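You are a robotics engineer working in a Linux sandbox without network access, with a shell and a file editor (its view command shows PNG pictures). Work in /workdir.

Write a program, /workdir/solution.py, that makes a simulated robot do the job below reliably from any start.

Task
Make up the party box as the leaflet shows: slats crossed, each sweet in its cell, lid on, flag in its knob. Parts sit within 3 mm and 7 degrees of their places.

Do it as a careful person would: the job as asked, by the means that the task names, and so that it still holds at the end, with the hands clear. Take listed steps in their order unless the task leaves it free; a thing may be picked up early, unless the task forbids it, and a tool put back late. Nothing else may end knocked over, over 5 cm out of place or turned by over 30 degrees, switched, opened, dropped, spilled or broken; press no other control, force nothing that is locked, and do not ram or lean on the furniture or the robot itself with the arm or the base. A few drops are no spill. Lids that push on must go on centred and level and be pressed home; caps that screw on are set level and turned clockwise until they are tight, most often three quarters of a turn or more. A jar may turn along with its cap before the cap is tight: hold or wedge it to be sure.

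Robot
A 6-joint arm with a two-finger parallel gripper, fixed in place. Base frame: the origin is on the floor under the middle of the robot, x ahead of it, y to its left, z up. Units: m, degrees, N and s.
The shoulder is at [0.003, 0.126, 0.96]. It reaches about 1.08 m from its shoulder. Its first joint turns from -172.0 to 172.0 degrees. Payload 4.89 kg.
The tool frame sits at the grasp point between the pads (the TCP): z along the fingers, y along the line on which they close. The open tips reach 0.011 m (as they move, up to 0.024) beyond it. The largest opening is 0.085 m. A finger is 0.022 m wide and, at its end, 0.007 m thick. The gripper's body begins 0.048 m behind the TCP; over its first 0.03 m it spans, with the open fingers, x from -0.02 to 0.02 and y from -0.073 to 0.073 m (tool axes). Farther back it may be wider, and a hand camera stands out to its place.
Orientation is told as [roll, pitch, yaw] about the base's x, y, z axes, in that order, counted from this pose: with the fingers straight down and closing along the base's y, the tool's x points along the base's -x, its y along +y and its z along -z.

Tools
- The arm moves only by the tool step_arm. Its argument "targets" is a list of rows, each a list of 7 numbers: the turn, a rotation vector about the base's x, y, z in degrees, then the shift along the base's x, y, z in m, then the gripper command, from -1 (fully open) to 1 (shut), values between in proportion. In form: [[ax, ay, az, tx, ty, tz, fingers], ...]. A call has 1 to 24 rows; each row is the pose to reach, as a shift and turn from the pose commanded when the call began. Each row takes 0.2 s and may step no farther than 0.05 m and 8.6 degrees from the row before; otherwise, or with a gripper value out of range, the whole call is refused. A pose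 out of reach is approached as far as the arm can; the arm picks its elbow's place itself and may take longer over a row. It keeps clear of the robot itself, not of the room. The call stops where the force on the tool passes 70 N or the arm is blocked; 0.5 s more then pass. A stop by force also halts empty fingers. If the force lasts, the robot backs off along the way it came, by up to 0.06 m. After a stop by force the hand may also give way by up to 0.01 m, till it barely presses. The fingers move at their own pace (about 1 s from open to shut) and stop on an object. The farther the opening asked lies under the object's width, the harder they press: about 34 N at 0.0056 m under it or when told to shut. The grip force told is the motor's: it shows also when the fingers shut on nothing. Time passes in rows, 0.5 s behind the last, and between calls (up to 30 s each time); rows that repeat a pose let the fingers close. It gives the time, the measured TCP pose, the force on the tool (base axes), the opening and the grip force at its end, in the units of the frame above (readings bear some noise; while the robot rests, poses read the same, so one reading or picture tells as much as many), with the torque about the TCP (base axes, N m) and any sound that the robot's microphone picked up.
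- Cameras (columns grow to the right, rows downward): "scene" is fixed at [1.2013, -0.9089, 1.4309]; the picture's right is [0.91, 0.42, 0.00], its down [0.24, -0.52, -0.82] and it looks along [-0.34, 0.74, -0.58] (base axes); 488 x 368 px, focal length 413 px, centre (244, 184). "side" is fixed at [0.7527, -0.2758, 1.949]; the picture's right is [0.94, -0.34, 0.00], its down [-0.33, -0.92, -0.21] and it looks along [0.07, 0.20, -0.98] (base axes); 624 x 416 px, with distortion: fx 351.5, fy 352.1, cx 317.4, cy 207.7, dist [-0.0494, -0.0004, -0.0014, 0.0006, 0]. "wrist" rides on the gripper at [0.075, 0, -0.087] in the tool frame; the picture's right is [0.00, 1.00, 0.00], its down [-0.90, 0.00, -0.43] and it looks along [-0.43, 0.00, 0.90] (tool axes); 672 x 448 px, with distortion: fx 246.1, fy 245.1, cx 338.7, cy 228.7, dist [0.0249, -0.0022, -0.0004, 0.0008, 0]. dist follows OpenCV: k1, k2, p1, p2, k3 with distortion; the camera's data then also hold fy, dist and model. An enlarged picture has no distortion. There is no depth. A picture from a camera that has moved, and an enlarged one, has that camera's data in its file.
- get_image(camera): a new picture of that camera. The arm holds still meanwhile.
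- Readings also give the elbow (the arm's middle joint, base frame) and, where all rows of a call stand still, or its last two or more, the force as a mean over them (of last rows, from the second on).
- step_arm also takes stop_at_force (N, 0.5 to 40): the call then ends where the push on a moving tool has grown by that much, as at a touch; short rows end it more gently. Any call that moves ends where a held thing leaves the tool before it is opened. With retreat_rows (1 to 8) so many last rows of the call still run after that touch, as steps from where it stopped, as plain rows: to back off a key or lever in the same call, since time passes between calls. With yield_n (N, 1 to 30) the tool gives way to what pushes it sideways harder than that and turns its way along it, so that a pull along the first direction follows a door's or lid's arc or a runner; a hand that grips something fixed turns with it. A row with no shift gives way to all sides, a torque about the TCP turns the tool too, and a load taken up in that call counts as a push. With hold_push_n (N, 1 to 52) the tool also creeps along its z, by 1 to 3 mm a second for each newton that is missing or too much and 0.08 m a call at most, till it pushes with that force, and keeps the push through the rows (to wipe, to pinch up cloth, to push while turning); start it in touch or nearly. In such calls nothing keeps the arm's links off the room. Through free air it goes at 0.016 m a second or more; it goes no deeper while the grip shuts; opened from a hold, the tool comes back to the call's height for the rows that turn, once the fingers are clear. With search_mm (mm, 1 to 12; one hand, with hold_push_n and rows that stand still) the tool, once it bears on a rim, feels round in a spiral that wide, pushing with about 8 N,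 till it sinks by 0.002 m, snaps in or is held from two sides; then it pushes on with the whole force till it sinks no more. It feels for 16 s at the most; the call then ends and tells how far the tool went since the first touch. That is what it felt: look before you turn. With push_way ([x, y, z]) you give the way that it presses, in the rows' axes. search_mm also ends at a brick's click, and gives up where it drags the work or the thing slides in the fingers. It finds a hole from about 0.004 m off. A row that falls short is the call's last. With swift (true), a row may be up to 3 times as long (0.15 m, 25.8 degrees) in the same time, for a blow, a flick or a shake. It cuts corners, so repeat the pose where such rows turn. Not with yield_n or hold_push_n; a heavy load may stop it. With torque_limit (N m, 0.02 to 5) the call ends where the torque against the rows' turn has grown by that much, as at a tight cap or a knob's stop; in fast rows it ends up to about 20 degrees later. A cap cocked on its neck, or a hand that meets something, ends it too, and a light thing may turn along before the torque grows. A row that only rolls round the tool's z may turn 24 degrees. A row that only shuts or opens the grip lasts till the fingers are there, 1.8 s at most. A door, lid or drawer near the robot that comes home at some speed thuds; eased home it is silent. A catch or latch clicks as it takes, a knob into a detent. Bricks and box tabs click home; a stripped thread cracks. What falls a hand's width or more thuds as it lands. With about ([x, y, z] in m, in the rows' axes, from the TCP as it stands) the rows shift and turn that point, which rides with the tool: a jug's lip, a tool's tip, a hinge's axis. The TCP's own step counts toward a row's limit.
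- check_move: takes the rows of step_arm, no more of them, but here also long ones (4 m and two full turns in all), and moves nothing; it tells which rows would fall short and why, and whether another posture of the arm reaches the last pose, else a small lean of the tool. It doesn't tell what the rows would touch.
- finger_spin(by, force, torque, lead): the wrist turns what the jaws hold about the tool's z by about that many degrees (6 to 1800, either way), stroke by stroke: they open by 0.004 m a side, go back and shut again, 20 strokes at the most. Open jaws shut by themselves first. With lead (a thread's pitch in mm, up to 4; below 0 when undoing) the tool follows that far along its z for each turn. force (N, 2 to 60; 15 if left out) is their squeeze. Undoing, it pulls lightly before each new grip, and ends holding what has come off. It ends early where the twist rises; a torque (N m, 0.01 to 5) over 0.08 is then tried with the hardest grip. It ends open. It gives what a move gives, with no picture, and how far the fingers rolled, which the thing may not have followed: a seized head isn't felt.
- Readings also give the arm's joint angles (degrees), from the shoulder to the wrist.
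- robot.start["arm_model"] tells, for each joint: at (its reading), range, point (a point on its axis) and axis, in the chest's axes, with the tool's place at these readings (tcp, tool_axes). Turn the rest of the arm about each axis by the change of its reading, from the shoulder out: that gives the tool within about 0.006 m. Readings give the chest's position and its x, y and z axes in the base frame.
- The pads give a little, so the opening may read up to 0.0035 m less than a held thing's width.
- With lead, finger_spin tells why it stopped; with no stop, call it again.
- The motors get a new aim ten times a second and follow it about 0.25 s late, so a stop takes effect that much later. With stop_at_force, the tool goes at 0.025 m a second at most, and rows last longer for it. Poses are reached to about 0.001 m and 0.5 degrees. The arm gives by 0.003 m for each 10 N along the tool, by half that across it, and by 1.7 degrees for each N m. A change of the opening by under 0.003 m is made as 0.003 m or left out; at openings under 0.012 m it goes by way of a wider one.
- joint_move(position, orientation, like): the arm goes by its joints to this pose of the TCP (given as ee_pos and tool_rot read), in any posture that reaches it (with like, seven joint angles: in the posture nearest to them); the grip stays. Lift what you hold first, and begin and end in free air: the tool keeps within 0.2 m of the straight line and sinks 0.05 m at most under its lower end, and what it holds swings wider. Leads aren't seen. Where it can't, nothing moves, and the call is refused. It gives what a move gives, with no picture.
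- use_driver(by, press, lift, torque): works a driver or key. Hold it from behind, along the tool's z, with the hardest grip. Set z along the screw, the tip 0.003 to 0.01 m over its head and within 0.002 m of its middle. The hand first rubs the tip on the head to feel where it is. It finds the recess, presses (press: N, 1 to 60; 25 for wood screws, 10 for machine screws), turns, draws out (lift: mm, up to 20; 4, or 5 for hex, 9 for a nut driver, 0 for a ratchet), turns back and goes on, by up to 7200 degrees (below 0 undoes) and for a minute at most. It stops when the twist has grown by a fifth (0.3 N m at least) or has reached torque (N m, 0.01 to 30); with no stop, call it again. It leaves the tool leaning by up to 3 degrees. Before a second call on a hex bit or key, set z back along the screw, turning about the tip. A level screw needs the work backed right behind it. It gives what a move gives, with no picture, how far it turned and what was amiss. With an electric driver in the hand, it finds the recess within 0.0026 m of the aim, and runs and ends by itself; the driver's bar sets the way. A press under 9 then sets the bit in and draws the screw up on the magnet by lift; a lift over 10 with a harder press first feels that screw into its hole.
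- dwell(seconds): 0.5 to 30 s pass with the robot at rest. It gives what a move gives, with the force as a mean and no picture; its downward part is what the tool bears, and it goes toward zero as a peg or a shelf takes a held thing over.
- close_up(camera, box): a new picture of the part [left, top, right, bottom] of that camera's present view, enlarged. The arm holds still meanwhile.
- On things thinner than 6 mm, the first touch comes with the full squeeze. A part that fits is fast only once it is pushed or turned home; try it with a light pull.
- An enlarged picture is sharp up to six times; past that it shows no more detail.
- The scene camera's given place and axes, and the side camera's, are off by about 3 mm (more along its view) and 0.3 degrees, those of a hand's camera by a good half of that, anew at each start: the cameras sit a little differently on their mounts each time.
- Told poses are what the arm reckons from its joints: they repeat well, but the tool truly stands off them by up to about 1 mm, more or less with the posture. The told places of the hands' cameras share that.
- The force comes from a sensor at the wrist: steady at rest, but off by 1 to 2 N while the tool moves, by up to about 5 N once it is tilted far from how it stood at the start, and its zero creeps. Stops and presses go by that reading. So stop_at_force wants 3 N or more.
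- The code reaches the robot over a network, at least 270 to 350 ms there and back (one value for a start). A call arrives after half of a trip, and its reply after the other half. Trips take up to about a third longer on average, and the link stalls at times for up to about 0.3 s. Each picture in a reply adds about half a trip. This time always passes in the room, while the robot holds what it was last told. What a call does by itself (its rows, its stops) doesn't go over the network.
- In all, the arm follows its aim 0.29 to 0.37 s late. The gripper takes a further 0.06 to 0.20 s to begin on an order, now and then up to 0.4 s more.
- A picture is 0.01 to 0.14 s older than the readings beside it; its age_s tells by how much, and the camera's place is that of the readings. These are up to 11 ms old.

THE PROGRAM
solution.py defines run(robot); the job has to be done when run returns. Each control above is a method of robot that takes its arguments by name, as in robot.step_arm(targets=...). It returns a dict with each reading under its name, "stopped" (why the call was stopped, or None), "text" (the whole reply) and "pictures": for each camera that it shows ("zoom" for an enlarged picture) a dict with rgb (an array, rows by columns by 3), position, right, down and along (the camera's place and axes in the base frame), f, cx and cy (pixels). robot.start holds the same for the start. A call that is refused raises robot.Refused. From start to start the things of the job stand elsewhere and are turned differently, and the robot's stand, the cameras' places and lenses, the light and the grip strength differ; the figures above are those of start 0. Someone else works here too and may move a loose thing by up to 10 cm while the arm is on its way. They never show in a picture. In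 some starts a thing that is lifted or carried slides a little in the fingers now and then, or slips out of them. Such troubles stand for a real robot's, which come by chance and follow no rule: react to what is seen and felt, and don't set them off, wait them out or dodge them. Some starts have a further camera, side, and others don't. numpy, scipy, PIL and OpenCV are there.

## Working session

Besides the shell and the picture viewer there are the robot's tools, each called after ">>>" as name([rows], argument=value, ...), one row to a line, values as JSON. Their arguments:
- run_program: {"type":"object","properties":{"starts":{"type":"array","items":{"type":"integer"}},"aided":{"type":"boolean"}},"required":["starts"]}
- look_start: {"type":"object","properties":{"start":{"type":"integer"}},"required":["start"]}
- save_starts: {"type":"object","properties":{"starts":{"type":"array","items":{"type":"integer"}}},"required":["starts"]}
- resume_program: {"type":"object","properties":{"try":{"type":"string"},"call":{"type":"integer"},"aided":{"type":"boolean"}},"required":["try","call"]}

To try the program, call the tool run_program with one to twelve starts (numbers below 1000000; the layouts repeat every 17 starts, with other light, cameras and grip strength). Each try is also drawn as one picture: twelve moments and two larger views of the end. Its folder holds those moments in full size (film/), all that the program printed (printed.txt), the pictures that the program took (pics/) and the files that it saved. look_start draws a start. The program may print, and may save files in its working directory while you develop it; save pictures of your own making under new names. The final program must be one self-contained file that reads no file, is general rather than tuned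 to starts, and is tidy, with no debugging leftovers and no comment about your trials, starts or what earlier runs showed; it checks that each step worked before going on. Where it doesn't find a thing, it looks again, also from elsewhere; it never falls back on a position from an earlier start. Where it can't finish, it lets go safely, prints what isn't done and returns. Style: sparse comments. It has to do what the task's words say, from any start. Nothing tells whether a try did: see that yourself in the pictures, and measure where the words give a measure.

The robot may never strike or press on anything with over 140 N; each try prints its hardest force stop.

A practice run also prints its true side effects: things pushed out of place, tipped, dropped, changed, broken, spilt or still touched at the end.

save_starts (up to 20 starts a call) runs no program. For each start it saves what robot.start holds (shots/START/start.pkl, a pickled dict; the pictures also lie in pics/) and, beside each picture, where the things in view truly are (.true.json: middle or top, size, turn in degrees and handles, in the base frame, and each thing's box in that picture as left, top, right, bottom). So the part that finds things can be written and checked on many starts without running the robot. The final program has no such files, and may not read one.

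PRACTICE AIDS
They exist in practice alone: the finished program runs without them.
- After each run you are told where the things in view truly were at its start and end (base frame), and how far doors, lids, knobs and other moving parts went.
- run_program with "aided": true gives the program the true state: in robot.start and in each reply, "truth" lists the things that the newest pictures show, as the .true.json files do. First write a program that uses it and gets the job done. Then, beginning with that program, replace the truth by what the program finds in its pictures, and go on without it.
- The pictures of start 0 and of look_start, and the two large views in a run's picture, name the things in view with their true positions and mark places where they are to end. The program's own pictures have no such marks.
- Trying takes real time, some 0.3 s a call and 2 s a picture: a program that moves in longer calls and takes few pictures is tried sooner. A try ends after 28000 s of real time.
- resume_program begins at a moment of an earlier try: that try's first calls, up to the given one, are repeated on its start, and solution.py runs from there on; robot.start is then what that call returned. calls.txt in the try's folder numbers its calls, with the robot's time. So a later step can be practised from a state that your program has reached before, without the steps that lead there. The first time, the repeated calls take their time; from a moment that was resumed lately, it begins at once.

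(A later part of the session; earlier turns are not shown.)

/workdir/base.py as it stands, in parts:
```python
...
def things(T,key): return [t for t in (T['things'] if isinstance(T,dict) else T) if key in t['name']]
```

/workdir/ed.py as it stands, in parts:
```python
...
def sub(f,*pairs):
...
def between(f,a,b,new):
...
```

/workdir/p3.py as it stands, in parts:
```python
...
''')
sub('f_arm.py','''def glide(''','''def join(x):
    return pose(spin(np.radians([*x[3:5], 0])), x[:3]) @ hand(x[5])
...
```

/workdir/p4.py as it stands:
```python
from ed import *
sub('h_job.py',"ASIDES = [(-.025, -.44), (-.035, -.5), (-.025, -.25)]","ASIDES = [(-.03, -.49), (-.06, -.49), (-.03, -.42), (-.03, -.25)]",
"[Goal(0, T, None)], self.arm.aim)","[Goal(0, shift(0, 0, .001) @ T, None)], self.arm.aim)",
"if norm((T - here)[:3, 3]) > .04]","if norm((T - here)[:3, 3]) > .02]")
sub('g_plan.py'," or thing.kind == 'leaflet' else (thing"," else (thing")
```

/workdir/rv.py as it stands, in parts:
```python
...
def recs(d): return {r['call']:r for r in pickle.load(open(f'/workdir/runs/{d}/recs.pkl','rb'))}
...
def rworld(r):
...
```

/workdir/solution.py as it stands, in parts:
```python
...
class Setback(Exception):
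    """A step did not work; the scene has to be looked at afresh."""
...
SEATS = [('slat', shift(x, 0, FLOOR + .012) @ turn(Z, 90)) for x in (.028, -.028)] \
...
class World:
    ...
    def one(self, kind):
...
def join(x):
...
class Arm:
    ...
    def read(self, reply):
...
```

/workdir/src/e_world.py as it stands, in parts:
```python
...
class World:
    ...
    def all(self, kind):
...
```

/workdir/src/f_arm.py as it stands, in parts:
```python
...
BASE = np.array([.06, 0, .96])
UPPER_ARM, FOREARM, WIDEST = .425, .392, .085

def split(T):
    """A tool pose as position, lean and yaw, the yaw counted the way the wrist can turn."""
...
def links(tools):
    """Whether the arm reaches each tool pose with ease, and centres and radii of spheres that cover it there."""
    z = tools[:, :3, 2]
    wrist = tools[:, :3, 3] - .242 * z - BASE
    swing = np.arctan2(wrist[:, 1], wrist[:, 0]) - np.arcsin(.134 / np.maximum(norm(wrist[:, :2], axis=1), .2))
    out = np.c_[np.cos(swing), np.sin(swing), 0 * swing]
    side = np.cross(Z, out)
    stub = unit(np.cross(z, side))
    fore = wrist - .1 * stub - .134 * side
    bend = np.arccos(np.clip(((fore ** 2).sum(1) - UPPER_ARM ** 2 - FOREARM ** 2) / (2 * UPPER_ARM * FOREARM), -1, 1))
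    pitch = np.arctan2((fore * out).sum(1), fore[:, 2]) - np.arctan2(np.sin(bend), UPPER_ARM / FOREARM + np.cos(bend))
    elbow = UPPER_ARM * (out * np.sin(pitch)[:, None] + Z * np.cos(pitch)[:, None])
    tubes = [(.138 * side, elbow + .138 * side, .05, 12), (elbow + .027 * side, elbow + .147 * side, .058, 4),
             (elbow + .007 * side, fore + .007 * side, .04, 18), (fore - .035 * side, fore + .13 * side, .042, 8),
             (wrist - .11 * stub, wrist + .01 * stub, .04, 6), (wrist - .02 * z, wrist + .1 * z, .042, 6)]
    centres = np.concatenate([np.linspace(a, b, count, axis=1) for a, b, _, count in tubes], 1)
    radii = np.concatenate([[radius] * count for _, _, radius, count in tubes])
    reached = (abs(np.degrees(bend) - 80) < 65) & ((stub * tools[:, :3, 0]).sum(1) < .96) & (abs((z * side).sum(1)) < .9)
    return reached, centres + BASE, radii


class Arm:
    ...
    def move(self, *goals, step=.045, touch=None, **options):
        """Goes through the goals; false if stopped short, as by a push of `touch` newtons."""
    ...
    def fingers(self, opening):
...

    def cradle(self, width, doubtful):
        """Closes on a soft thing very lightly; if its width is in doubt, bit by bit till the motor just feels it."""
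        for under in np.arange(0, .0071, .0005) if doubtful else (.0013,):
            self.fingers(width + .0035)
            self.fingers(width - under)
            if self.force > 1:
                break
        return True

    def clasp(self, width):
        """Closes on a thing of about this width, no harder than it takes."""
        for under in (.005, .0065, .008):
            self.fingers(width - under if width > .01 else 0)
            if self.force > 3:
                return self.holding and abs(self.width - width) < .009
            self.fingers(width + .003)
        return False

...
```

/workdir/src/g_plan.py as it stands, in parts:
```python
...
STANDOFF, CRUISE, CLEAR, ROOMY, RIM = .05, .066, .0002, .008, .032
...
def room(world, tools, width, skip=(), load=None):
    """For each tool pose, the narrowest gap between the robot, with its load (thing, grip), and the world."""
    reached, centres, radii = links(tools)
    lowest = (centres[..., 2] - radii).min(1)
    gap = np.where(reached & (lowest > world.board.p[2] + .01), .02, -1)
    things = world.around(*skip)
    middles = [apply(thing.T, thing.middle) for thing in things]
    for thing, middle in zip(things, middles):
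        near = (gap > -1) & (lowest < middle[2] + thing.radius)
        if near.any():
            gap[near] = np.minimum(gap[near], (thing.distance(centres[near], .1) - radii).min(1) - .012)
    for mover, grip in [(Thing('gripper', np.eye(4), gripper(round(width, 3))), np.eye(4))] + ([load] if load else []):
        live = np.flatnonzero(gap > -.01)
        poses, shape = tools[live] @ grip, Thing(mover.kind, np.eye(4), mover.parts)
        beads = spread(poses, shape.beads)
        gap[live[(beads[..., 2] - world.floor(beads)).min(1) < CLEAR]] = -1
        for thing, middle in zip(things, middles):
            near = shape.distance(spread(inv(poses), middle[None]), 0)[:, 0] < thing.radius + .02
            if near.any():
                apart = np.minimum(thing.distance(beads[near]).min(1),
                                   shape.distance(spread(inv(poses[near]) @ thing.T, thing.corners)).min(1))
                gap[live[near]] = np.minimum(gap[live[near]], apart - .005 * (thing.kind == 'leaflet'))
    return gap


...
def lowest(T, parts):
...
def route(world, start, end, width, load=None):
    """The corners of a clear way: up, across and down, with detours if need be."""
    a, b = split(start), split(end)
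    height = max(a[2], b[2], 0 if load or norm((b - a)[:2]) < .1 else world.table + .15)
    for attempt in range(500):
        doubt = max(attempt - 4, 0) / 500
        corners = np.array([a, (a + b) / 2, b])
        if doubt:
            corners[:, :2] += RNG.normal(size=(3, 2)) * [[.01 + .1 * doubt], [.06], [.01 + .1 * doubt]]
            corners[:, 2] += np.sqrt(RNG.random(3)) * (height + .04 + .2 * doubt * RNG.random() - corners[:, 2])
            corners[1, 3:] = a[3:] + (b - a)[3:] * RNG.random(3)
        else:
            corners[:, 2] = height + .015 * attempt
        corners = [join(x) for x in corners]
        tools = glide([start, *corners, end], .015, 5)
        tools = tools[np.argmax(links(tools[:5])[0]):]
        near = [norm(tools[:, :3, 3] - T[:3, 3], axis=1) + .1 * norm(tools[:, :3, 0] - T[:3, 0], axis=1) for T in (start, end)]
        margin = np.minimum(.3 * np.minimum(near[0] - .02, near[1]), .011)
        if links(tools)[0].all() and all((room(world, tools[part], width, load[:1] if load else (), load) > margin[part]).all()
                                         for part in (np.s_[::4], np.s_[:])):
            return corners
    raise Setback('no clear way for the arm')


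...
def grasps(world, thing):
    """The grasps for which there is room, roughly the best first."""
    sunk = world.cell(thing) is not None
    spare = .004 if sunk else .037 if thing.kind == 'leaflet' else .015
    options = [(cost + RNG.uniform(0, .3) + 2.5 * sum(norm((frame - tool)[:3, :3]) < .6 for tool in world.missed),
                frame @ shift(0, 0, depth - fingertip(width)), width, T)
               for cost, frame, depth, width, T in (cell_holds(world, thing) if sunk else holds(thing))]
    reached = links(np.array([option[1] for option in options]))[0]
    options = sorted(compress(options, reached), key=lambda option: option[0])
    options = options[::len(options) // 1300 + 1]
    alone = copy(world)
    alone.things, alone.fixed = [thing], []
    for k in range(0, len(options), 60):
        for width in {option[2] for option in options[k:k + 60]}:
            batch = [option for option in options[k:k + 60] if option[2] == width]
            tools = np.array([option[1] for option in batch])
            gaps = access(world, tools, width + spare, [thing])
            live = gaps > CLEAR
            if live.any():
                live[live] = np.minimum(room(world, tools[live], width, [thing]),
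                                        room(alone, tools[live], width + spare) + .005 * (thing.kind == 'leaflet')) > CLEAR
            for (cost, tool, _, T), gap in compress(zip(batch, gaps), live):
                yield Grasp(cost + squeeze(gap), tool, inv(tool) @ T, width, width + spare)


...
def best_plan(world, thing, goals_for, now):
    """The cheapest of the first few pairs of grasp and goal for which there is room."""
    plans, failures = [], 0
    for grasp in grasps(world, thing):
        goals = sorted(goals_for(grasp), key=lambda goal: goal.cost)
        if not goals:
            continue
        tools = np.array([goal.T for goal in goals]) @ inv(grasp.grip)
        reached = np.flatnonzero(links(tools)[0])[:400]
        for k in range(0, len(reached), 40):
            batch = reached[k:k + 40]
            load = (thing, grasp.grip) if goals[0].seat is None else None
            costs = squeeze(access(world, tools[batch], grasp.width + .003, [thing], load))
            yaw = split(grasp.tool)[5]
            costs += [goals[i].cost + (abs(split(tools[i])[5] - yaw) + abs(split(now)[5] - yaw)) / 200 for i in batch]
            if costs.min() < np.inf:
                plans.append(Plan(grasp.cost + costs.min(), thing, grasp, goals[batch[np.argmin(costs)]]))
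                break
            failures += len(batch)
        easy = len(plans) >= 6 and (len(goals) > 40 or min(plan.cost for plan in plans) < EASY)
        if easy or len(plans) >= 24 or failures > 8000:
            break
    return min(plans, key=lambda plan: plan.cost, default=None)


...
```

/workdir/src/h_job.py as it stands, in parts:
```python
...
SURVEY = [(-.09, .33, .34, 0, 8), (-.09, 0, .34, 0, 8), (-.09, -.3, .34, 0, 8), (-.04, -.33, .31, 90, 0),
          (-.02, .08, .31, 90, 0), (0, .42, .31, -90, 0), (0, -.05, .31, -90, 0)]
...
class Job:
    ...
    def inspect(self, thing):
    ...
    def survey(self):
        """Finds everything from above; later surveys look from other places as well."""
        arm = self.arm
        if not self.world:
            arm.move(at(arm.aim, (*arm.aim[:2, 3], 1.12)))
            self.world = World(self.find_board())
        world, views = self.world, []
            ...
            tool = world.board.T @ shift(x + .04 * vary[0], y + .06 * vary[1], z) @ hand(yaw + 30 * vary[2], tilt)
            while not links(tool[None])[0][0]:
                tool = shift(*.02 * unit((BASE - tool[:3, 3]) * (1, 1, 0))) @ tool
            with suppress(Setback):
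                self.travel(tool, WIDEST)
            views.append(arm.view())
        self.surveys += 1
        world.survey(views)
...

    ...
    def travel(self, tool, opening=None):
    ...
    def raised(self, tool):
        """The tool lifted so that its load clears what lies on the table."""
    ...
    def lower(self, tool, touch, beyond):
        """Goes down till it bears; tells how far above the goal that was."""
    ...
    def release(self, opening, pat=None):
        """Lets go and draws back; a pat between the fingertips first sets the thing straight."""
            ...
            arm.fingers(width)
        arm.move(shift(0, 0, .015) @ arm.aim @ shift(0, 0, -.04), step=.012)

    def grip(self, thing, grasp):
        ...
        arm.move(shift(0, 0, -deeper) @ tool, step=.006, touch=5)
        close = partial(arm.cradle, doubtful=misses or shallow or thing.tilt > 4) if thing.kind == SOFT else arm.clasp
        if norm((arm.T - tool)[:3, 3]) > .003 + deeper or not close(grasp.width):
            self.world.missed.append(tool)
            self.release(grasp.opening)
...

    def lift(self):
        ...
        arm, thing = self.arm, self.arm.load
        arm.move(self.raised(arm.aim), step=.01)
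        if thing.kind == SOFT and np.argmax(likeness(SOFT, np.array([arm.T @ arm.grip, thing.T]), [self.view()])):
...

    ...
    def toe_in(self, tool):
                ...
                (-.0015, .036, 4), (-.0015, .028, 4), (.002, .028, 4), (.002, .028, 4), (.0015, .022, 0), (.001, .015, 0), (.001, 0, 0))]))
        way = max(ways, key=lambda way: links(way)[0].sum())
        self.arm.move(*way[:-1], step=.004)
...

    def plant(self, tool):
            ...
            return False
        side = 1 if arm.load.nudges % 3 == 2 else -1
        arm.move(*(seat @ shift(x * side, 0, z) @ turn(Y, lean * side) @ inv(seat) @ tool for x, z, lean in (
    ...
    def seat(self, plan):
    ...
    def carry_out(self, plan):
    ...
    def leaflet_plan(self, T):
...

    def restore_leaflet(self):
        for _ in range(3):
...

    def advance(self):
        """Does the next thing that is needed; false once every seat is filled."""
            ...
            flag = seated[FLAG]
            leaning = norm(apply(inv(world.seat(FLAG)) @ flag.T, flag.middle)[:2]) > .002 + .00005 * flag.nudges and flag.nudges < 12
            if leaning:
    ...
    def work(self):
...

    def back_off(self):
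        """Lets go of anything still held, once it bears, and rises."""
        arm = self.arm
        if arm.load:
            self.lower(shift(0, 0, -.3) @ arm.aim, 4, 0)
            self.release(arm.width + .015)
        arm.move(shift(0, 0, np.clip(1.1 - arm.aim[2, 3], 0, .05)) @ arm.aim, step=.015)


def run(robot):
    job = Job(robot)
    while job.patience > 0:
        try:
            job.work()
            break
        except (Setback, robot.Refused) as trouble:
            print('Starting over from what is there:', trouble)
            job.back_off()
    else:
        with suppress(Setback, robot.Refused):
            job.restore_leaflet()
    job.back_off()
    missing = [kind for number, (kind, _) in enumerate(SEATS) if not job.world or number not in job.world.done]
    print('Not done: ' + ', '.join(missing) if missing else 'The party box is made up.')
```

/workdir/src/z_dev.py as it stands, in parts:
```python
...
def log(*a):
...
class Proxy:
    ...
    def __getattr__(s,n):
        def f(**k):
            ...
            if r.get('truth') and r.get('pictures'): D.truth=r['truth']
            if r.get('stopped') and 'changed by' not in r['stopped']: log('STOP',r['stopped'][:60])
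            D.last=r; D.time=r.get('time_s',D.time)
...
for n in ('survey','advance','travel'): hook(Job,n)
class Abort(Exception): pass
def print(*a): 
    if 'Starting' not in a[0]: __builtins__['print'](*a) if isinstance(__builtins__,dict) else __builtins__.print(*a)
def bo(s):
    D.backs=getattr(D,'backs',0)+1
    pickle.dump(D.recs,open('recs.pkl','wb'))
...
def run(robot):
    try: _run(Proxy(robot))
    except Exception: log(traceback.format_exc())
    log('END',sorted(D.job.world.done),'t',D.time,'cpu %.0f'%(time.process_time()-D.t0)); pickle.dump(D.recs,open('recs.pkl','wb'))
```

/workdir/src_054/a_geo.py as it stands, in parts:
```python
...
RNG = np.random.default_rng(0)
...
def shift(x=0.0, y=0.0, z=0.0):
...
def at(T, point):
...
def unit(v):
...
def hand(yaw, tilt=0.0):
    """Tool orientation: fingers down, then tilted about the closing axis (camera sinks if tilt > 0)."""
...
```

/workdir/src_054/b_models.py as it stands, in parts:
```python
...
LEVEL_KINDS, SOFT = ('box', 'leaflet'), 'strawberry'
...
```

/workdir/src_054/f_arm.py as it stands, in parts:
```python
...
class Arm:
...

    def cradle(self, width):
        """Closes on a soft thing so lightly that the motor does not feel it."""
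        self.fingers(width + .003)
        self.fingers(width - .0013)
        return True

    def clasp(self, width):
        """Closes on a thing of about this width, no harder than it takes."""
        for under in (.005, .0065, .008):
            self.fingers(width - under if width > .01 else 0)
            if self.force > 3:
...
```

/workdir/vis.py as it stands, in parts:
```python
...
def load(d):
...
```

```bash
cd /workdir && python - <<'E'
from ed import *
sub('f_arm.py','''    """Whether the arm reaches each tool pose with ease, and centres and radii of spheres that cover it there."""''',
'''    """The reach to spare at each tool pose (-1 if it is awkward), and centres and radii of spheres that cover the arm there."""''',
'''    reached = (abs(np.degrees(bend) - 80) < 65) & ((stub * tools[:, :3, 0]).sum(1) < .96) & (abs((z * side).sum(1)) < .9)
    return reached, centres + BASE, radii
''','''    handy = (np.degrees(bend) < 145) & ((stub * tools[:, :3, 0]).sum(1) < .96) & (abs((z * side).sum(1)) < .9)
    return np.where(handy, STRETCH - norm(fore, axis=1), -1), centres + BASE, radii


def within_reach(tool):
    """The tool pose, drawn toward the robot if it is too far out."""
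    spare = links(tool[None])[0][0]
    return shift(*1.3 * spare * unit((tool[:3, 3] - BASE) * (1, 1, 0))) @ tool if -1 < spare < 0 else tool
''','UPPER_ARM, FOREARM, WIDEST = .425, .392, .085','UPPER_ARM, FOREARM, STRETCH, WIDEST = .425, .392, .81, .085')
sub('g_plan.py','''    reached, centres, radii = links(tools)
''','''    spare, centres, radii = links(tools)
''','gap = np.where(reached & (lowest','gap = np.where((spare > 0) & (lowest',
'''        tools = tools[np.argmax(links(tools[:5])[0]):]
''','''        spare = links(tools)[0]
        if spare.min() < min(links(start[None])[0][0], 0) - .0005:
            continue
        tools = tools[np.argmax(spare[:5] > 0):]
''','''        if links(tools)[0].all() and all((room(world, tools[part], width, load[:1] if load else (), load) > margin[part]).all()
                                         for part in (np.s_[::4], np.s_[:])):
''','''        if all((room(world, tools[part], width, load[:1] if load else (), load) > margin[part]).all() for part in (np.s_[::4], np.s_[:])):
''','reached = links(np.array([option[1] for option in options]))[0]','reached = links(np.array([option[1] for option in options]))[0] > 0',
'reached = np.flatnonzero(links(tools)[0])[:400]','reached = np.flatnonzero(links(tools)[0] > 0)[:400]')
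sub('h_job.py','''            while not links(tool[None])[0][0]:
                tool = shift(*.02 * unit((BASE - tool[:3, 3]) * (1, 1, 0))) @ tool
            with suppress(Setback):
                self.travel(tool, WIDEST)
''','''            with suppress(Setback):
                self.travel(within_reach(tool, .015), WIDEST)
''','key=lambda way: links(way)[0].sum())','key=lambda way: np.sum(links(way)[0] > 0))',
'arm.move(shift(0, 0, .015) @ arm.aim @ shift(0, 0, -.04), step=.012)','arm.move(within_reach(shift(0, 0, .015) @ arm.aim @ shift(0, 0, -.04)), step=.012)',
'arm.move(self.raised(arm.aim), step=.01)','arm.move(within_reach(self.raised(arm.aim)), step=.01)',
'arm.move(shift(0, 0, np.clip(1.1 - arm.aim[2, 3], 0, .05)) @ arm.aim, step=.015)','arm.move(within_reach(shift(0, 0, np.clip(1.1 - arm.aim[2, 3], 0, .05)) @ arm.aim), step=.015)',
'side = 1 if arm.load.nudges % 3 == 2 else -1','side = 1 if arm.load.nudges % 2 else -1',
"> .002 + .00005 * flag.nudges and flag.nudges < 12","> .0016 + .0001 * flag.nudges and flag.nudges < 12")
sub('f_arm.py','def within_reach(tool):','def within_reach(tool, margin=0):','spare = links(tool[None])[0][0]','spare = links(tool[None])[0][0] - margin')
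sub('z_dev.py',"log('STOP',r['stopped'][:60])","log('STOP',r['stopped'][:160 if 'block' in r['stopped'] else 60])")
E
python - <<'E'
from t24 import *
print(np.degrees(np.arccos((.81**2-.425**2-.392**2)/(2*.425*.392))))
d='056_start54'; R=recs(d); W=rworld(R[359]); r=R[359]; lid=W.things[r['load']]
tool=at(hand(120),W.seat(13)[:3,3]-(hand(120)@r['grip'])[:3,3]); tool=shift(0,0,W.table+CRUISE-lowest(tool@r['grip'],lid.parts))@tool
for dz in (0,0,.01,.03):
    t0=time.time(); S=shift(0,0,dz)@r['T']; c=route(W,S,tool,.0233,(lid,r['grip'])); print([split(T)[:3].round(3) for T in c],links(np.array([S,*c]))[0],time.time()-t0)
for b in Bs.values():
    B=shift(b[0]-.04,b[1],.752); w=0
    for x, y, z, yaw, tilt in SURVEY:
        for k in range(30):
            vary = RNG.uniform(-1, 1, 3)
            T = B @ shift(x + .04 * vary[0], y + .06 * vary[1], z) @ hand(yaw + 30 * vary[2], tilt)
            w+=links(within_reach(T,.015)[None])[0][0]<=0
    print(w,end=' ')
E
awk -F'[][]' '$2>322 && $2<372' runs/056_start53/log.txt | grep -v "survey" | sed 's/slat e[^T]*TRUE [^ ]* //g; s/\(choco\|cocon\|fudge\) e[^T]*TRUE [^ ]* *//g'| cut -c1-150
```

```text
15.023557926393076
[array([ 0.831, -0.447,  0.922]), array([ 0.91 , -0.258,  0.909]), array([ 0.803, -0.128,  0.922])] [0.0007 0.003  0.0086 0.1365] 0.15189576148986816
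[array([ 0.827, -0.455,  0.908]), array([ 0.834, -0.176,  0.917]), array([ 0.829, -0.135,  0.916])] [0.0007 0.0055 0.0996 0.1117] 0.09062361717224121
[array([ 0.826, -0.449,  0.923]), array([ 0.874, -0.246,  0.91 ]), array([ 0.84 , -0.12 ,  0.907])] [-0.0014  0.0057  0.0453  0.1065] 0.0843954086303711
[array([ 0.824, -0.429,  0.935]), array([ 0.826, -0.417,  0.945]), array([ 0.82 , -0.121,  0.931])] [-0.0059  0.0141  0.0147  0.1187] 0.08541250228881836
0 0 2 0 2 2 0 0 2 0 0 0 0 0 0 4 0 [323]  insp straw e-0.0,0.0,0.9 t0/0 m0.78 
[323] == strawberry [ 0.719 -0.127  0.77 ] T0 -> 10 [ 0.877 -0.228  0.797] yaw 10,0 tilt 0,0 w0.037 c0.9 t=809
[329]  pick straw e-0.0,0.0,0.9 t0/0 m0.78 w 0.0364 0.1
[331]  lift 0.0364 0.1
[333]  sight straw e157.8,-107.5,53.7 t0/0 m0.78 d [0. 0. 0.] 0.0 box e-0.3,0.4,-0.2 y0.2 t0/0 m0.88
[335]  lower 0.5 [0.4, -0.1, -0.5]
[344] SETBACK in inspect_box the strawberry is not where it was []
[352] SETBACK in travel no clear way for the arm []
[363]  box box e-0.0,0.5,0.5 y0.3 t0/0 m0.88 
[368]  insp straw e-0.3,0.0,0.7 t0/0 m0.77 
[368] == strawberry [ 0.718 -0.12   0.77 ] T0 -> 10 [ 0.877 -0.227  0.798] yaw -90,-90 tilt 0,0 w0.037 c0.9 t=922
```

```bash
cd /workdir && python - <<'E'
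from ed import *
between('f_arm.py','    def cradle','    def clasp','''    def cradle(self, width):
        """Closes on a soft thing bit by bit, till the motor just feels it."""
        for under in np.arange(.0013, .008, .0004):
            self.fingers(width + .003)
            self.fingers(width - under)
            if self.force > 1:
                return True
        return False

''')
sub('h_job.py','''        close = partial(arm.cradle, doubtful=misses or shallow or thing.tilt > 4) if thing.kind == SOFT else arm.clasp
        if norm((arm.T - tool)[:3, 3]) > .003 + deeper or not close(grasp.width):
''','''        close = partial(arm.cradle, grasp.width + .0015 * shallow) if thing.kind == SOFT else partial(arm.clasp, grasp.width)
        if norm((arm.T - tool)[:3, 3]) > .003 + deeper or not close():
''')
E
awk -F'[][]' '$2>274 && $2<283' runs/056_start35/log.txt | cut -c1-150; grep -A3 "== centre" runs/056_start61/log.txt | grep -B1 -A1 "box box" | sed 's/box box e[^m]*m[0-9.]*//' | cut -c1-110 | head -30;  grep -B1 "== centre" runs/056_start61/log.txt | sed 's/box box e[^m]*m[0-9.]*//' | cut -c1-110 | grep TRUE; grep calib runs/056*/log.txt
```

```text
[275]  insp cocon e-0.8,-0.2,0.2 t0/0 m0.65 
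[275] == coconut [ 0.974 -0.101  0.757] T0 -> 9 [ 0.77  -0.18   0.798] yaw -10,-0 tilt 4,4 w0.037 c3.0 t=686
[281] SETBACK in grip the coconut could not be gripped ['cocon e-0.8,-0.2,0.2 t0/0 m0.65']
[183]  fing 0.0170 0.0184 2.8
[190]   choco e0.3,0.3,0.6 t0/0 m0.95 off4:-1.0,0.4,0.7 TRUE -0.0,1.0,0.5
--
--
[241]  fing 0.0170 0.018 2.6
[248]   choco e0.6,-0.4,0.3 t0/0 m0.92 off6:-1.1,-1.2,0.5 TRUE -1.0,1.0,0.5
--
--
[276]  fing 0.0170 0.0192 3.3
[283]   cocon e-0.4,0.4,0.3 t0/0 m0.69 off9:0.3,-0.1,0.2 TRUE -0.0,-0.0,0.5
--
--
[360]  fing 0.0280 0.0316 10.0
[367]   fudge e0.2,-0.1,1.5 t0/0 m0.78 off11:1.5,0.5,0.5 TRUE 1.0,1.0,-0.5
--
--
[393]  fing 0.0280 0.0316 9.5
[400]   fudge e-0.1,0.6,1.9 t0/0 m0.77 off12:-0.1,-0.6,0.1 TRUE 0.0,-1.0,-0.5
[180]   choco e0.7,0.0,0.8 t0/0 m0.99 off4:0.3,-2.8,0.9 TRUE -0.0,-1.0,0.5
[238]   choco e0.1,0.3,0.4 t0/0 m1.01 off6:3.6,-0.5,0.5 TRUE 3.0,-0.0,0.5
[272]   cocon e0.0,0.8,0.3 t0/0 m0.70 off9:0.7,2.1,0.2 TRUE -0.0,2.0,0.5
[357]   fudge e0.4,-0.9,1.8 t0/0 m0.83 off11:0.5,-2.2,1.2 TRUE 1.0,0.0,-0.5
[390]   fudge e-0.5,0.4,2.3 t0/0 m0.85 off12:-1.2,2.2,1.6 TRUE -1.0,1.0,-0.5
runs/056_start35/log.txt:[25] calib [ 0.6 -0.3 -2. ] board z 0.7524 box e-0.1,-0.1,0.4 y0.0 t0/0 m0.89
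runs/056_start51/log.txt:[25] calib [ 1.5  0.9 -1.5] board z 0.7521 box e-0.1,-0.5,0.1 y-0.1 t0/0 m0.91
runs/056_start53/log.txt:[25] calib [ 1.7  0.6 -1.1] board z 0.7521 box e-0.2,-0.4,0.1 y-0.0 t0/0 m0.88
runs/056_start54/log.txt:[25] calib [ 1.5  1.5 -1.9] board z 0.7522 box e0.1,-0.3,0.2 y-0.0 t0/0 m0.91
runs/056_start58/log.txt:[25] calib [ 0.4 -0.2 -0. ] board z 0.7516 box e-0.1,0.1,-0.4 y0.0 t0/0 m0.90
runs/056_start59/log.txt:[25] calib [ 1.6 -0.5  0. ] board z 0.7527 box e0.3,-1.1,0.7 y-0.1 t0/0 m0.88
runs/056_start61/log.txt:[25] calib [2.4 1.1 0.8] board z 0.7532 box e0.4,-0.1,1.2 y-0.1 t0/0 m0.85
runs/056_start64/log.txt:[24] calib [-0.6 -1.9  0.8] board z 0.7525 box e0.4,0.3,0.5 y0.1 t0/0 m0.89
```

```bash
cd /workdir && python - <<'E'
from ed import *
between('h_job.py','    def back_off(self):',None,'''    def back_off(self):
        """Lets go of anything still held, once it bears, and rises."""
        arm = self.arm
        if arm.load:
            with suppress(Setback):
                self.lower(shift(0, 0, -.3) @ arm.aim, 4, 0)
            self.release(arm.width + .015)
        arm.move(within_reach(shift(0, 0, np.clip(1.1 - arm.aim[2, 3], 0, .05)) @ arm.aim), step=.015)

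    def undone(self):
        done = self.world.done if self.world else ()
        return [kind for number, (kind, _) in enumerate(SEATS) if number not in done] + ['leaflet back'] * self.leaflet_astray()


def run(robot):
    job = Job(robot)
    while job.patience > 0:
        try:
            job.work()
            break
        except Exception as trouble:
            print('Starting over from what is there:', trouble)
            job.back_off()
    with suppress(Exception):
        job.restore_leaflet()
    job.back_off()
    print('Not done: ' + ', '.join(job.undone()) if job.undone() else 'The party box is made up.')
''')
between('h_job.py','    def restore_leaflet(self):','    def advance','''    def leaflet_astray(self):
        leaflet = self.world and self.world.one('leaflet')
        return bool(leaflet) and self.home is not None and bool(norm(leaflet.p - self.home[:3, 3]) > .02)

    def restore_leaflet(self):
        for _ in range(3):
            if not self.leaflet_astray():
                return
            self.inspect(self.world.one('leaflet'))
            plan = self.leaflet_plan(self.home)
            if plan:
                self.carry_out(plan)
        raise Setback('the leaflet is not back in its place')

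''')
sub('z_dev.py','class Abort(Exception): pass','class Abort(BaseException): pass',
"    except Exception: log(traceback.format_exc())","    except (Exception,Abort): log(traceback.format_exc())",
"def print(*a): \n","def print(*a):\n    if 'Starting' in a[0] and not isinstance(a[1],Setback): log('BUG',' / '.join(traceback.format_exception(a[1])[-3:]).replace('\\n',' '))\n")
E
./mk.sh final; python -m pyflakes solution.py 2>&1 | head; awk 'length>140{print FILENAME": "FNR": "length}' src/[a-y]*.py; python - <<'E'
import re,ast
s=open('/workdir/solution.py').read(); t=ast.parse(s)
names=[n.name for n in ast.walk(t) if isinstance(n,(ast.FunctionDef,ast.ClassDef))]+[x.id for n in t.body if isinstance(n,ast.Assign) for tt in n.targets for x in ast.walk(tt) if isinstance(x,ast.Name)]+[a.asname or a.name for n in t.body if isinstance(n,(ast.Import,ast.ImportFrom)) for a in n.names]
print([n for n in names if len(re.findall(r'\b'+n+r'\b',s))<2])
E
./stress.sh "dict(slat=.15,sweet=.15,strawberry=.3,lid=.4,flag=.3)" 22 3
```

```text
1792 solution.py
python3.13: No module named pyflakes
src/e_world.py: 162: 143
src/e_world.py: 353: 144
src/g_plan.py: 180: 148
src/h_job.py: 274: 149
['run']
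1897 solution.py
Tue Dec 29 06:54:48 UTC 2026
```

>>> run_program(starts=[54,59,52,57,63,67], aided=true)

```text
start 54: the program ran to its end; ended at 1064 s after 449 calls; force stops 0; side effects: none; picture: runs/059_start54/film.png
truly, at the start (base frame, m): divider slat middle [0.76, 0.165, 0.764], turned 180.0 degrees; divider slat middle [0.76, 0.205, 0.764], turned 180.0 degrees; divider slat middle [0.76, 0.245, 0.764], turned 180.0 degrees; divider slat middle [0.76, 0.285, 0.764], turned 180.0 degrees; chocolate sweet middle [0.76, -0.262, 0.769], turned -98.0 degrees; chocolate sweet middle [0.749, 0.349, 0.757], turned 173.0 degrees; chocolate sweet middle [0.68, 0.025, 0.769], turned 90.0 degrees; chocolate sweet middle [0.891, 0.018, 0.769], turned -48.0 degrees; coconut sweet middle [0.97, 0.053, 0.757], turned 156.0 degrees; coconut sweet middle [0.75, 0.025, 0.769], turned 90.0 degrees; peanut fudge middle [0.82, 0.025, 0.768], turned 90.0 degrees; peanut fudge middle [0.647, 0.107, 0.768], turned 126.0 degrees; strawberry sweet middle [0.75, 0.095, 0.769], turned 90.0 degrees; window lid middle [0.834, -0.464, 0.785], turned 64.0 degrees; little flag middle [0.71, -0.293, 0.794], turned 90.0 degrees; sweets leaflet middle [0.51, -0.13, 0.873], turned 90.0 degrees
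truly, at the end (base frame, m): divider slat middle [0.798, -0.13, 0.77], turned -90.0 degrees; divider slat middle [0.856, -0.13, 0.77], turned 90.0 degrees; divider slat middle [0.828, -0.102, 0.77], turned 180.0 degrees; divider slat middle [0.827, -0.158, 0.77], turned 180.0 degrees; chocolate sweet middle [0.771, -0.075, 0.775], turned -66.0 degrees; chocolate sweet middle [0.884, -0.188, 0.775], turned -158.0 degrees; chocolate sweet middle [0.771, -0.187, 0.775], turned 70.0 degrees; chocolate sweet middle [0.884, -0.075, 0.775], turned -57.0 degrees; coconut sweet middle [0.771, -0.13, 0.775], turned 155.0 degrees; coconut sweet middle [0.883, -0.13, 0.775], turned 108.0 degrees; peanut fudge middle [0.827, -0.187, 0.774], turned 101.0 degrees; peanut fudge middle [0.828, -0.073, 0.774], turned 79.0 degrees; strawberry sweet middle [0.827, -0.131, 0.775], turned 128.0 degrees; window lid middle [0.828, -0.13, 0.791], turned 90.0 degrees; little flag middle [0.828, -0.132, 0.849], turned 90.0 degrees; sweets box middle [0.827, -0.13, 0.768], turned 90.0 degrees
The party box is made up.

start 59: the program ran to its end; ended at 2104 s after 754 calls; force stops 0; side effects: none; picture: runs/059_start59/film.png
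truly, at the start (base frame, m): divider slat middle [0.81, 0.065, 0.764], turned -180.0 degrees; divider slat middle [0.81, 0.105, 0.764], turned -180.0 degrees; divider slat middle [0.81, 0.145, 0.764], turned -180.0 degrees; divider slat middle [0.81, 0.185, 0.764], turned -180.0 degrees; chocolate sweet middle [1.037, -0.245, 0.757], turned 20.0 degrees; chocolate sweet middle [0.705, -0.001, 0.769], turned 89.0 degrees; chocolate sweet middle [0.748, -0.056, 0.769], turned 176.0 degrees; chocolate sweet middle [0.975, -0.368, 0.769], turned -17.0 degrees; coconut sweet middle [0.978, -0.001, 0.769], turned 67.0 degrees; coconut sweet middle [0.8, -0.075, 0.769], turned 90.0 degrees; peanut fudge middle [0.87, -0.075, 0.768], turned 90.0 degrees; peanut fudge middle [0.773, 0.231, 0.756], turned -22.0 degrees; strawberry sweet middle [0.718, -0.151, 0.769], turned -29.0 degrees; window lid middle [0.826, -0.584, 0.785], turned -166.0 degrees; little flag middle [0.76, -0.392, 0.794], turned 90.0 degrees; yellow t-shirt middle [0.562, 0.146, 0.772], its own corners (two of the hem, then the upper outer ends) [[0.641, 0.15, 0.741], [0.569, 0.142, 0.741], [0.513, 0.244, 0.741], [0.617, 0.069, 0.741]], the middle of its top edge [0.478, 0.169, 0.745], 20% lying open
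truly, at the end (base frame, m): divider slat middle [0.905, -0.23, 0.77], turned -90.0 degrees; divider slat middle [0.848, -0.229, 0.77], turned -90.0 degrees; divider slat middle [0.877, -0.258, 0.77], turned 180.0 degrees; divider slat middle [0.877, -0.2, 0.77], turned 180.0 degrees; chocolate sweet middle [0.934, -0.286, 0.775], turned 20.0 degrees; chocolate sweet middle [0.934, -0.173, 0.775], turned 124.0 degrees; chocolate sweet middle [0.821, -0.173, 0.775], turned 147.0 degrees; chocolate sweet middle [0.821, -0.285, 0.775], turned -35.0 degrees; coconut sweet middle [0.822, -0.23, 0.775], turned 0.0 degrees; coconut sweet middle [0.932, -0.229, 0.775], turned 50.0 degrees; peanut fudge middle [0.877, -0.285, 0.774], turned 116.0 degrees; peanut fudge middle [0.878, -0.174, 0.774], turned -4.0 degrees; strawberry sweet middle [0.876, -0.23, 0.775], turned -25.0 degrees; window lid middle [0.826, -0.585, 0.785], turned -165.0 degrees; little flag middle [0.76, -0.394, 0.794], turned 90.0 degrees; sweets box middle [0.877, -0.23, 0.768], turned 90.0 degrees

start 52: the program ran to its end; ended at 2075 s after 690 calls; force stops 0; side effects: none; picture: runs/059_start52/film.png
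truly, at the start (base frame, m): divider slat middle [0.76, 0.115, 0.764], turned -180.0 degrees; divider slat middle [0.76, 0.155, 0.764], turned -180.0 degrees; divider slat middle [0.76, 0.195, 0.764], turned -180.0 degrees; divider slat middle [0.76, 0.235, 0.764], turned -180.0 degrees; chocolate sweet middle [0.981, 0.054, 0.757], turned -83.0 degrees; chocolate sweet middle [0.747, 0.308, 0.757], turned 112.0 degrees; chocolate sweet middle [0.682, -0.086, 0.769], turned 13.0 degrees; chocolate sweet middle [0.815, -0.327, 0.769], turned -124.0 degrees; coconut sweet middle [0.975, -0.101, 0.757], turned 178.0 degrees; coconut sweet middle [0.766, 0.028, 0.769], turned 95.0 degrees; peanut fudge middle [0.83, -0.032, 0.768], turned 71.0 degrees; peanut fudge middle [0.68, 0.045, 0.768], turned 90.0 degrees; strawberry sweet middle [0.661, -0.02, 0.769], turned -3.0 degrees; window lid middle [0.797, -0.508, 0.785], turned 29.0 degrees; little flag middle [0.71, -0.342, 0.794], turned 90.0 degrees; sweets leaflet middle [0.51, -0.18, 0.873], turned 90.0 degrees
truly, at the end (base frame, m): divider slat middle [0.799, -0.181, 0.77], turned -90.0 degrees; divider slat middle [0.855, -0.181, 0.77], turned 90.0 degrees; divider slat middle [0.827, -0.153, 0.77], turned -180.0 degrees; divider slat middle [0.827, -0.209, 0.77], turned -180.0 degrees; chocolate sweet middle [0.981, 0.054, 0.757], turned -83.0 degrees; chocolate sweet middle [0.747, 0.308, 0.757], turned 112.0 degrees; chocolate sweet middle [0.695, -0.098, 0.769], turned 170.0 degrees; chocolate sweet middle [0.815, -0.327, 0.769], turned -124.0 degrees; coconut sweet middle [0.975, -0.101, 0.757], turned 178.0 degrees; coconut sweet middle [0.766, 0.028, 0.769], turned 95.0 degrees; peanut fudge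 middle [0.83, -0.032, 0.768], turned 71.0 degrees; peanut fudge middle [0.68, 0.045, 0.768], turned 90.0 degrees; strawberry sweet middle [0.661, -0.02, 0.769], turned -3.0 degrees; window lid middle [0.797, -0.508, 0.785], turned 29.0 degrees; little flag middle [0.71, -0.344, 0.794], turned 90.0 degrees; sweets box middle [0.827, -0.181, 0.768], turned 90.0 degrees

start 57: the program ran to its end; ended at 1887 s after 698 calls; force stops 0; side effects: none; picture: runs/059_start57/film.png
truly, at the start (base frame, m): divider slat middle [0.81, 0.115, 0.764], turned -180.0 degrees; divider slat middle [0.81, 0.155, 0.764], turned -180.0 degrees; divider slat middle [0.81, 0.195, 0.764], turned -180.0 degrees; divider slat middle [0.81, 0.235, 0.764], turned -180.0 degrees; chocolate sweet middle [1.041, 0.067, 0.756], turned 98.0 degrees; chocolate sweet middle [0.775, 0.311, 0.757], turned -11.0 degrees; chocolate sweet middle [0.693, -0.076, 0.769], turned 161.0 degrees; chocolate sweet middle [0.966, -0.414, 0.769], turned -125.0 degrees; coconut sweet middle [1.029, -0.037, 0.757], turned -105.0 degrees; coconut sweet middle [0.814, -0.013, 0.769], turned 14.0 degrees; peanut fudge middle [0.877, -0.045, 0.768], turned -12.0 degrees; peanut fudge middle [0.745, -0.011, 0.768], turned 122.0 degrees; strawberry sweet middle [0.84, 0.316, 0.757], turned -49.0 degrees; window lid middle [0.822, -0.507, 0.785], turned 173.0 degrees; little flag middle [0.76, -0.342, 0.794], turned 90.0 degrees; sweets leaflet middle [0.56, -0.18, 0.873], turned 90.0 degrees
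truly, at the end (base frame, m): divider slat middle [0.905, -0.179, 0.77], turned 90.0 degrees; divider slat middle [0.849, -0.179, 0.77], turned -90.0 degrees; divider slat middle [0.877, -0.207, 0.77], turned 180.0 degrees; divider slat middle [0.877, -0.151, 0.77], turned 180.0 degrees; chocolate sweet middle [0.932, -0.123, 0.775], turned 169.0 degrees; chocolate sweet middle [0.82, -0.123, 0.775], turned 22.0 degrees; chocolate sweet middle [0.821, -0.236, 0.775], turned 148.0 degrees; chocolate sweet middle [0.933, -0.236, 0.775], turned -126.0 degrees; coconut sweet middle [0.933, -0.18, 0.775], turned -146.0 degrees; coconut sweet middle [0.822, -0.179, 0.775], turned -46.0 degrees; peanut fudge middle [0.877, -0.235, 0.774], turned -4.0 degrees; peanut fudge middle [0.877, -0.123, 0.774], turned 120.0 degrees; strawberry sweet middle [0.876, -0.179, 0.775], turned -56.0 degrees; window lid middle [0.877, -0.178, 0.791], turned 180.0 degrees; little flag middle [0.877, -0.18, 0.849], turned 90.0 degrees; sweets leaflet middle [0.559, -0.18, 0.873], turned 90.0 degrees
The party box is made up.

start 63: the program ran to its end; ended at 2134 s after 838 calls; force stops 0; side effects: sweets flag is still touched; picture: runs/059_start63/film.png
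truly, at the start (base frame, m): divider slat middle [0.86, 0.165, 0.764], turned -180.0 degrees; divider slat middle [0.86, 0.205, 0.764], turned -180.0 degrees; divider slat middle [0.86, 0.245, 0.764], turned -180.0 degrees; divider slat middle [0.86, 0.285, 0.764], turned -180.0 degrees; chocolate sweet middle [1.072, -0.046, 0.757], turned 99.0 degrees; chocolate sweet middle [0.908, 0.125, 0.769], turned 101.0 degrees; chocolate sweet middle [0.78, -0.045, 0.769], turned 29.0 degrees; chocolate sweet middle [1.002, -0.422, 0.769], turned -39.0 degrees; coconut sweet middle [1.094, 0.044, 0.757], turned 166.0 degrees; coconut sweet middle [0.864, 0.024, 0.769], turned 125.0 degrees; peanut fudge middle [0.92, 0.025, 0.768], turned 90.0 degrees; peanut fudge middle [0.748, 0.102, 0.768], turned -143.0 degrees; strawberry sweet middle [0.85, 0.095, 0.769], turned 90.0 degrees; window lid middle [0.85, -0.45, 0.785], turned 90.0 degrees; little flag middle [0.81, -0.292, 0.794], turned 90.0 degrees; sweets leaflet middle [0.61, -0.13, 0.873], turned 90.0 degrees
truly, at the end (base frame, m): divider slat middle [0.957, -0.132, 0.77], turned 90.0 degrees; divider slat middle [0.901, -0.132, 0.77], turned -90.0 degrees; divider slat middle [0.929, -0.16, 0.77], turned 180.0 degrees; divider slat middle [0.929, -0.103, 0.77], turned 180.0 degrees; chocolate sweet middle [0.984, -0.189, 0.775], turned 97.0 degrees; chocolate sweet middle [0.873, -0.076, 0.775], turned 102.0 degrees; chocolate sweet middle [0.873, -0.188, 0.775], turned -21.0 degrees; chocolate sweet middle [0.985, -0.076, 0.775], turned -87.0 degrees; coconut sweet middle [0.983, -0.133, 0.775], turned -112.0 degrees; coconut sweet middle [0.873, -0.132, 0.775], turned 123.0 degrees; peanut fudge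 middle [0.929, -0.188, 0.774], turned 101.0 degrees; peanut fudge middle [0.929, -0.076, 0.774], turned 157.0 degrees; strawberry sweet middle [0.93, -0.132, 0.775], turned 14.0 degrees; window lid middle [0.929, -0.131, 0.791], turned 0.0 degrees; little flag middle [0.929, -0.132, 0.849], turned 89.0 degrees; sweets box middle [0.929, -0.132, 0.768], turned 90.0 degrees

start 67: the program ran to its end; ended at 2141 s after 798 calls; force stops 0; side effects: none; picture: runs/059_start67/film.png
truly, at the start (base frame, m): divider slat middle [0.81, 0.065, 0.764], turned -180.0 degrees; divider slat middle [0.81, 0.105, 0.764], turned -180.0 degrees; divider slat middle [0.81, 0.145, 0.764], turned -180.0 degrees; divider slat middle [0.81, 0.185, 0.764], turned -180.0 degrees; chocolate sweet middle [1.018, -0.097, 0.757], turned 152.0 degrees; chocolate sweet middle [0.728, 0.237, 0.757], turned 89.0 degrees; chocolate sweet middle [0.723, -0.128, 0.769], turned -41.0 degrees; chocolate sweet middle [0.956, -0.506, 0.769], turned 48.0 degrees; coconut sweet middle [1.032, -0.171, 0.757], turned 129.0 degrees; coconut sweet middle [0.813, -0.07, 0.769], turned -26.0 degrees; peanut fudge middle [0.742, 0.027, 0.768], turned -12.0 degrees; peanut fudge middle [0.787, 0.245, 0.756], turned -89.0 degrees; strawberry sweet middle [0.819, -0.007, 0.769], turned -57.0 degrees; window lid middle [0.757, -0.584, 0.785], turned -123.0 degrees; little flag middle [0.76, -0.392, 0.794], turned 90.0 degrees; sweets leaflet middle [0.56, -0.23, 0.873], turned 90.0 degrees
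truly, at the end (base frame, m): divider slat middle [0.848, -0.23, 0.77], turned 90.0 degrees; divider slat middle [0.906, -0.23, 0.77], turned -90.0 degrees; divider slat middle [0.877, -0.258, 0.77], turned -180.0 degrees; divider slat middle [0.876, -0.202, 0.77], turned -180.0 degrees; chocolate sweet middle [0.933, -0.286, 0.775], turned 146.0 degrees; chocolate sweet middle [0.82, -0.174, 0.775], turned 116.0 degrees; chocolate sweet middle [0.933, -0.174, 0.775], turned -26.0 degrees; chocolate sweet middle [0.821, -0.287, 0.775], turned -64.0 degrees; coconut sweet middle [0.82, -0.23, 0.775], turned 56.0 degrees; coconut sweet middle [0.932, -0.23, 0.775], turned -118.0 degrees; peanut fudge middle [0.877, -0.285, 0.774], turned -11.0 degrees; peanut fudge middle [0.876, -0.174, 0.774], turned -103.0 degrees; strawberry sweet middle [0.877, -0.229, 0.775], turned -15.0 degrees; window lid middle [0.878, -0.228, 0.791], turned -90.0 degrees; little flag middle [0.878, -0.229, 0.849], turned 91.0 degrees; sweets leaflet middle [0.562, -0.284, 0.873], turned 90.0 degrees
```

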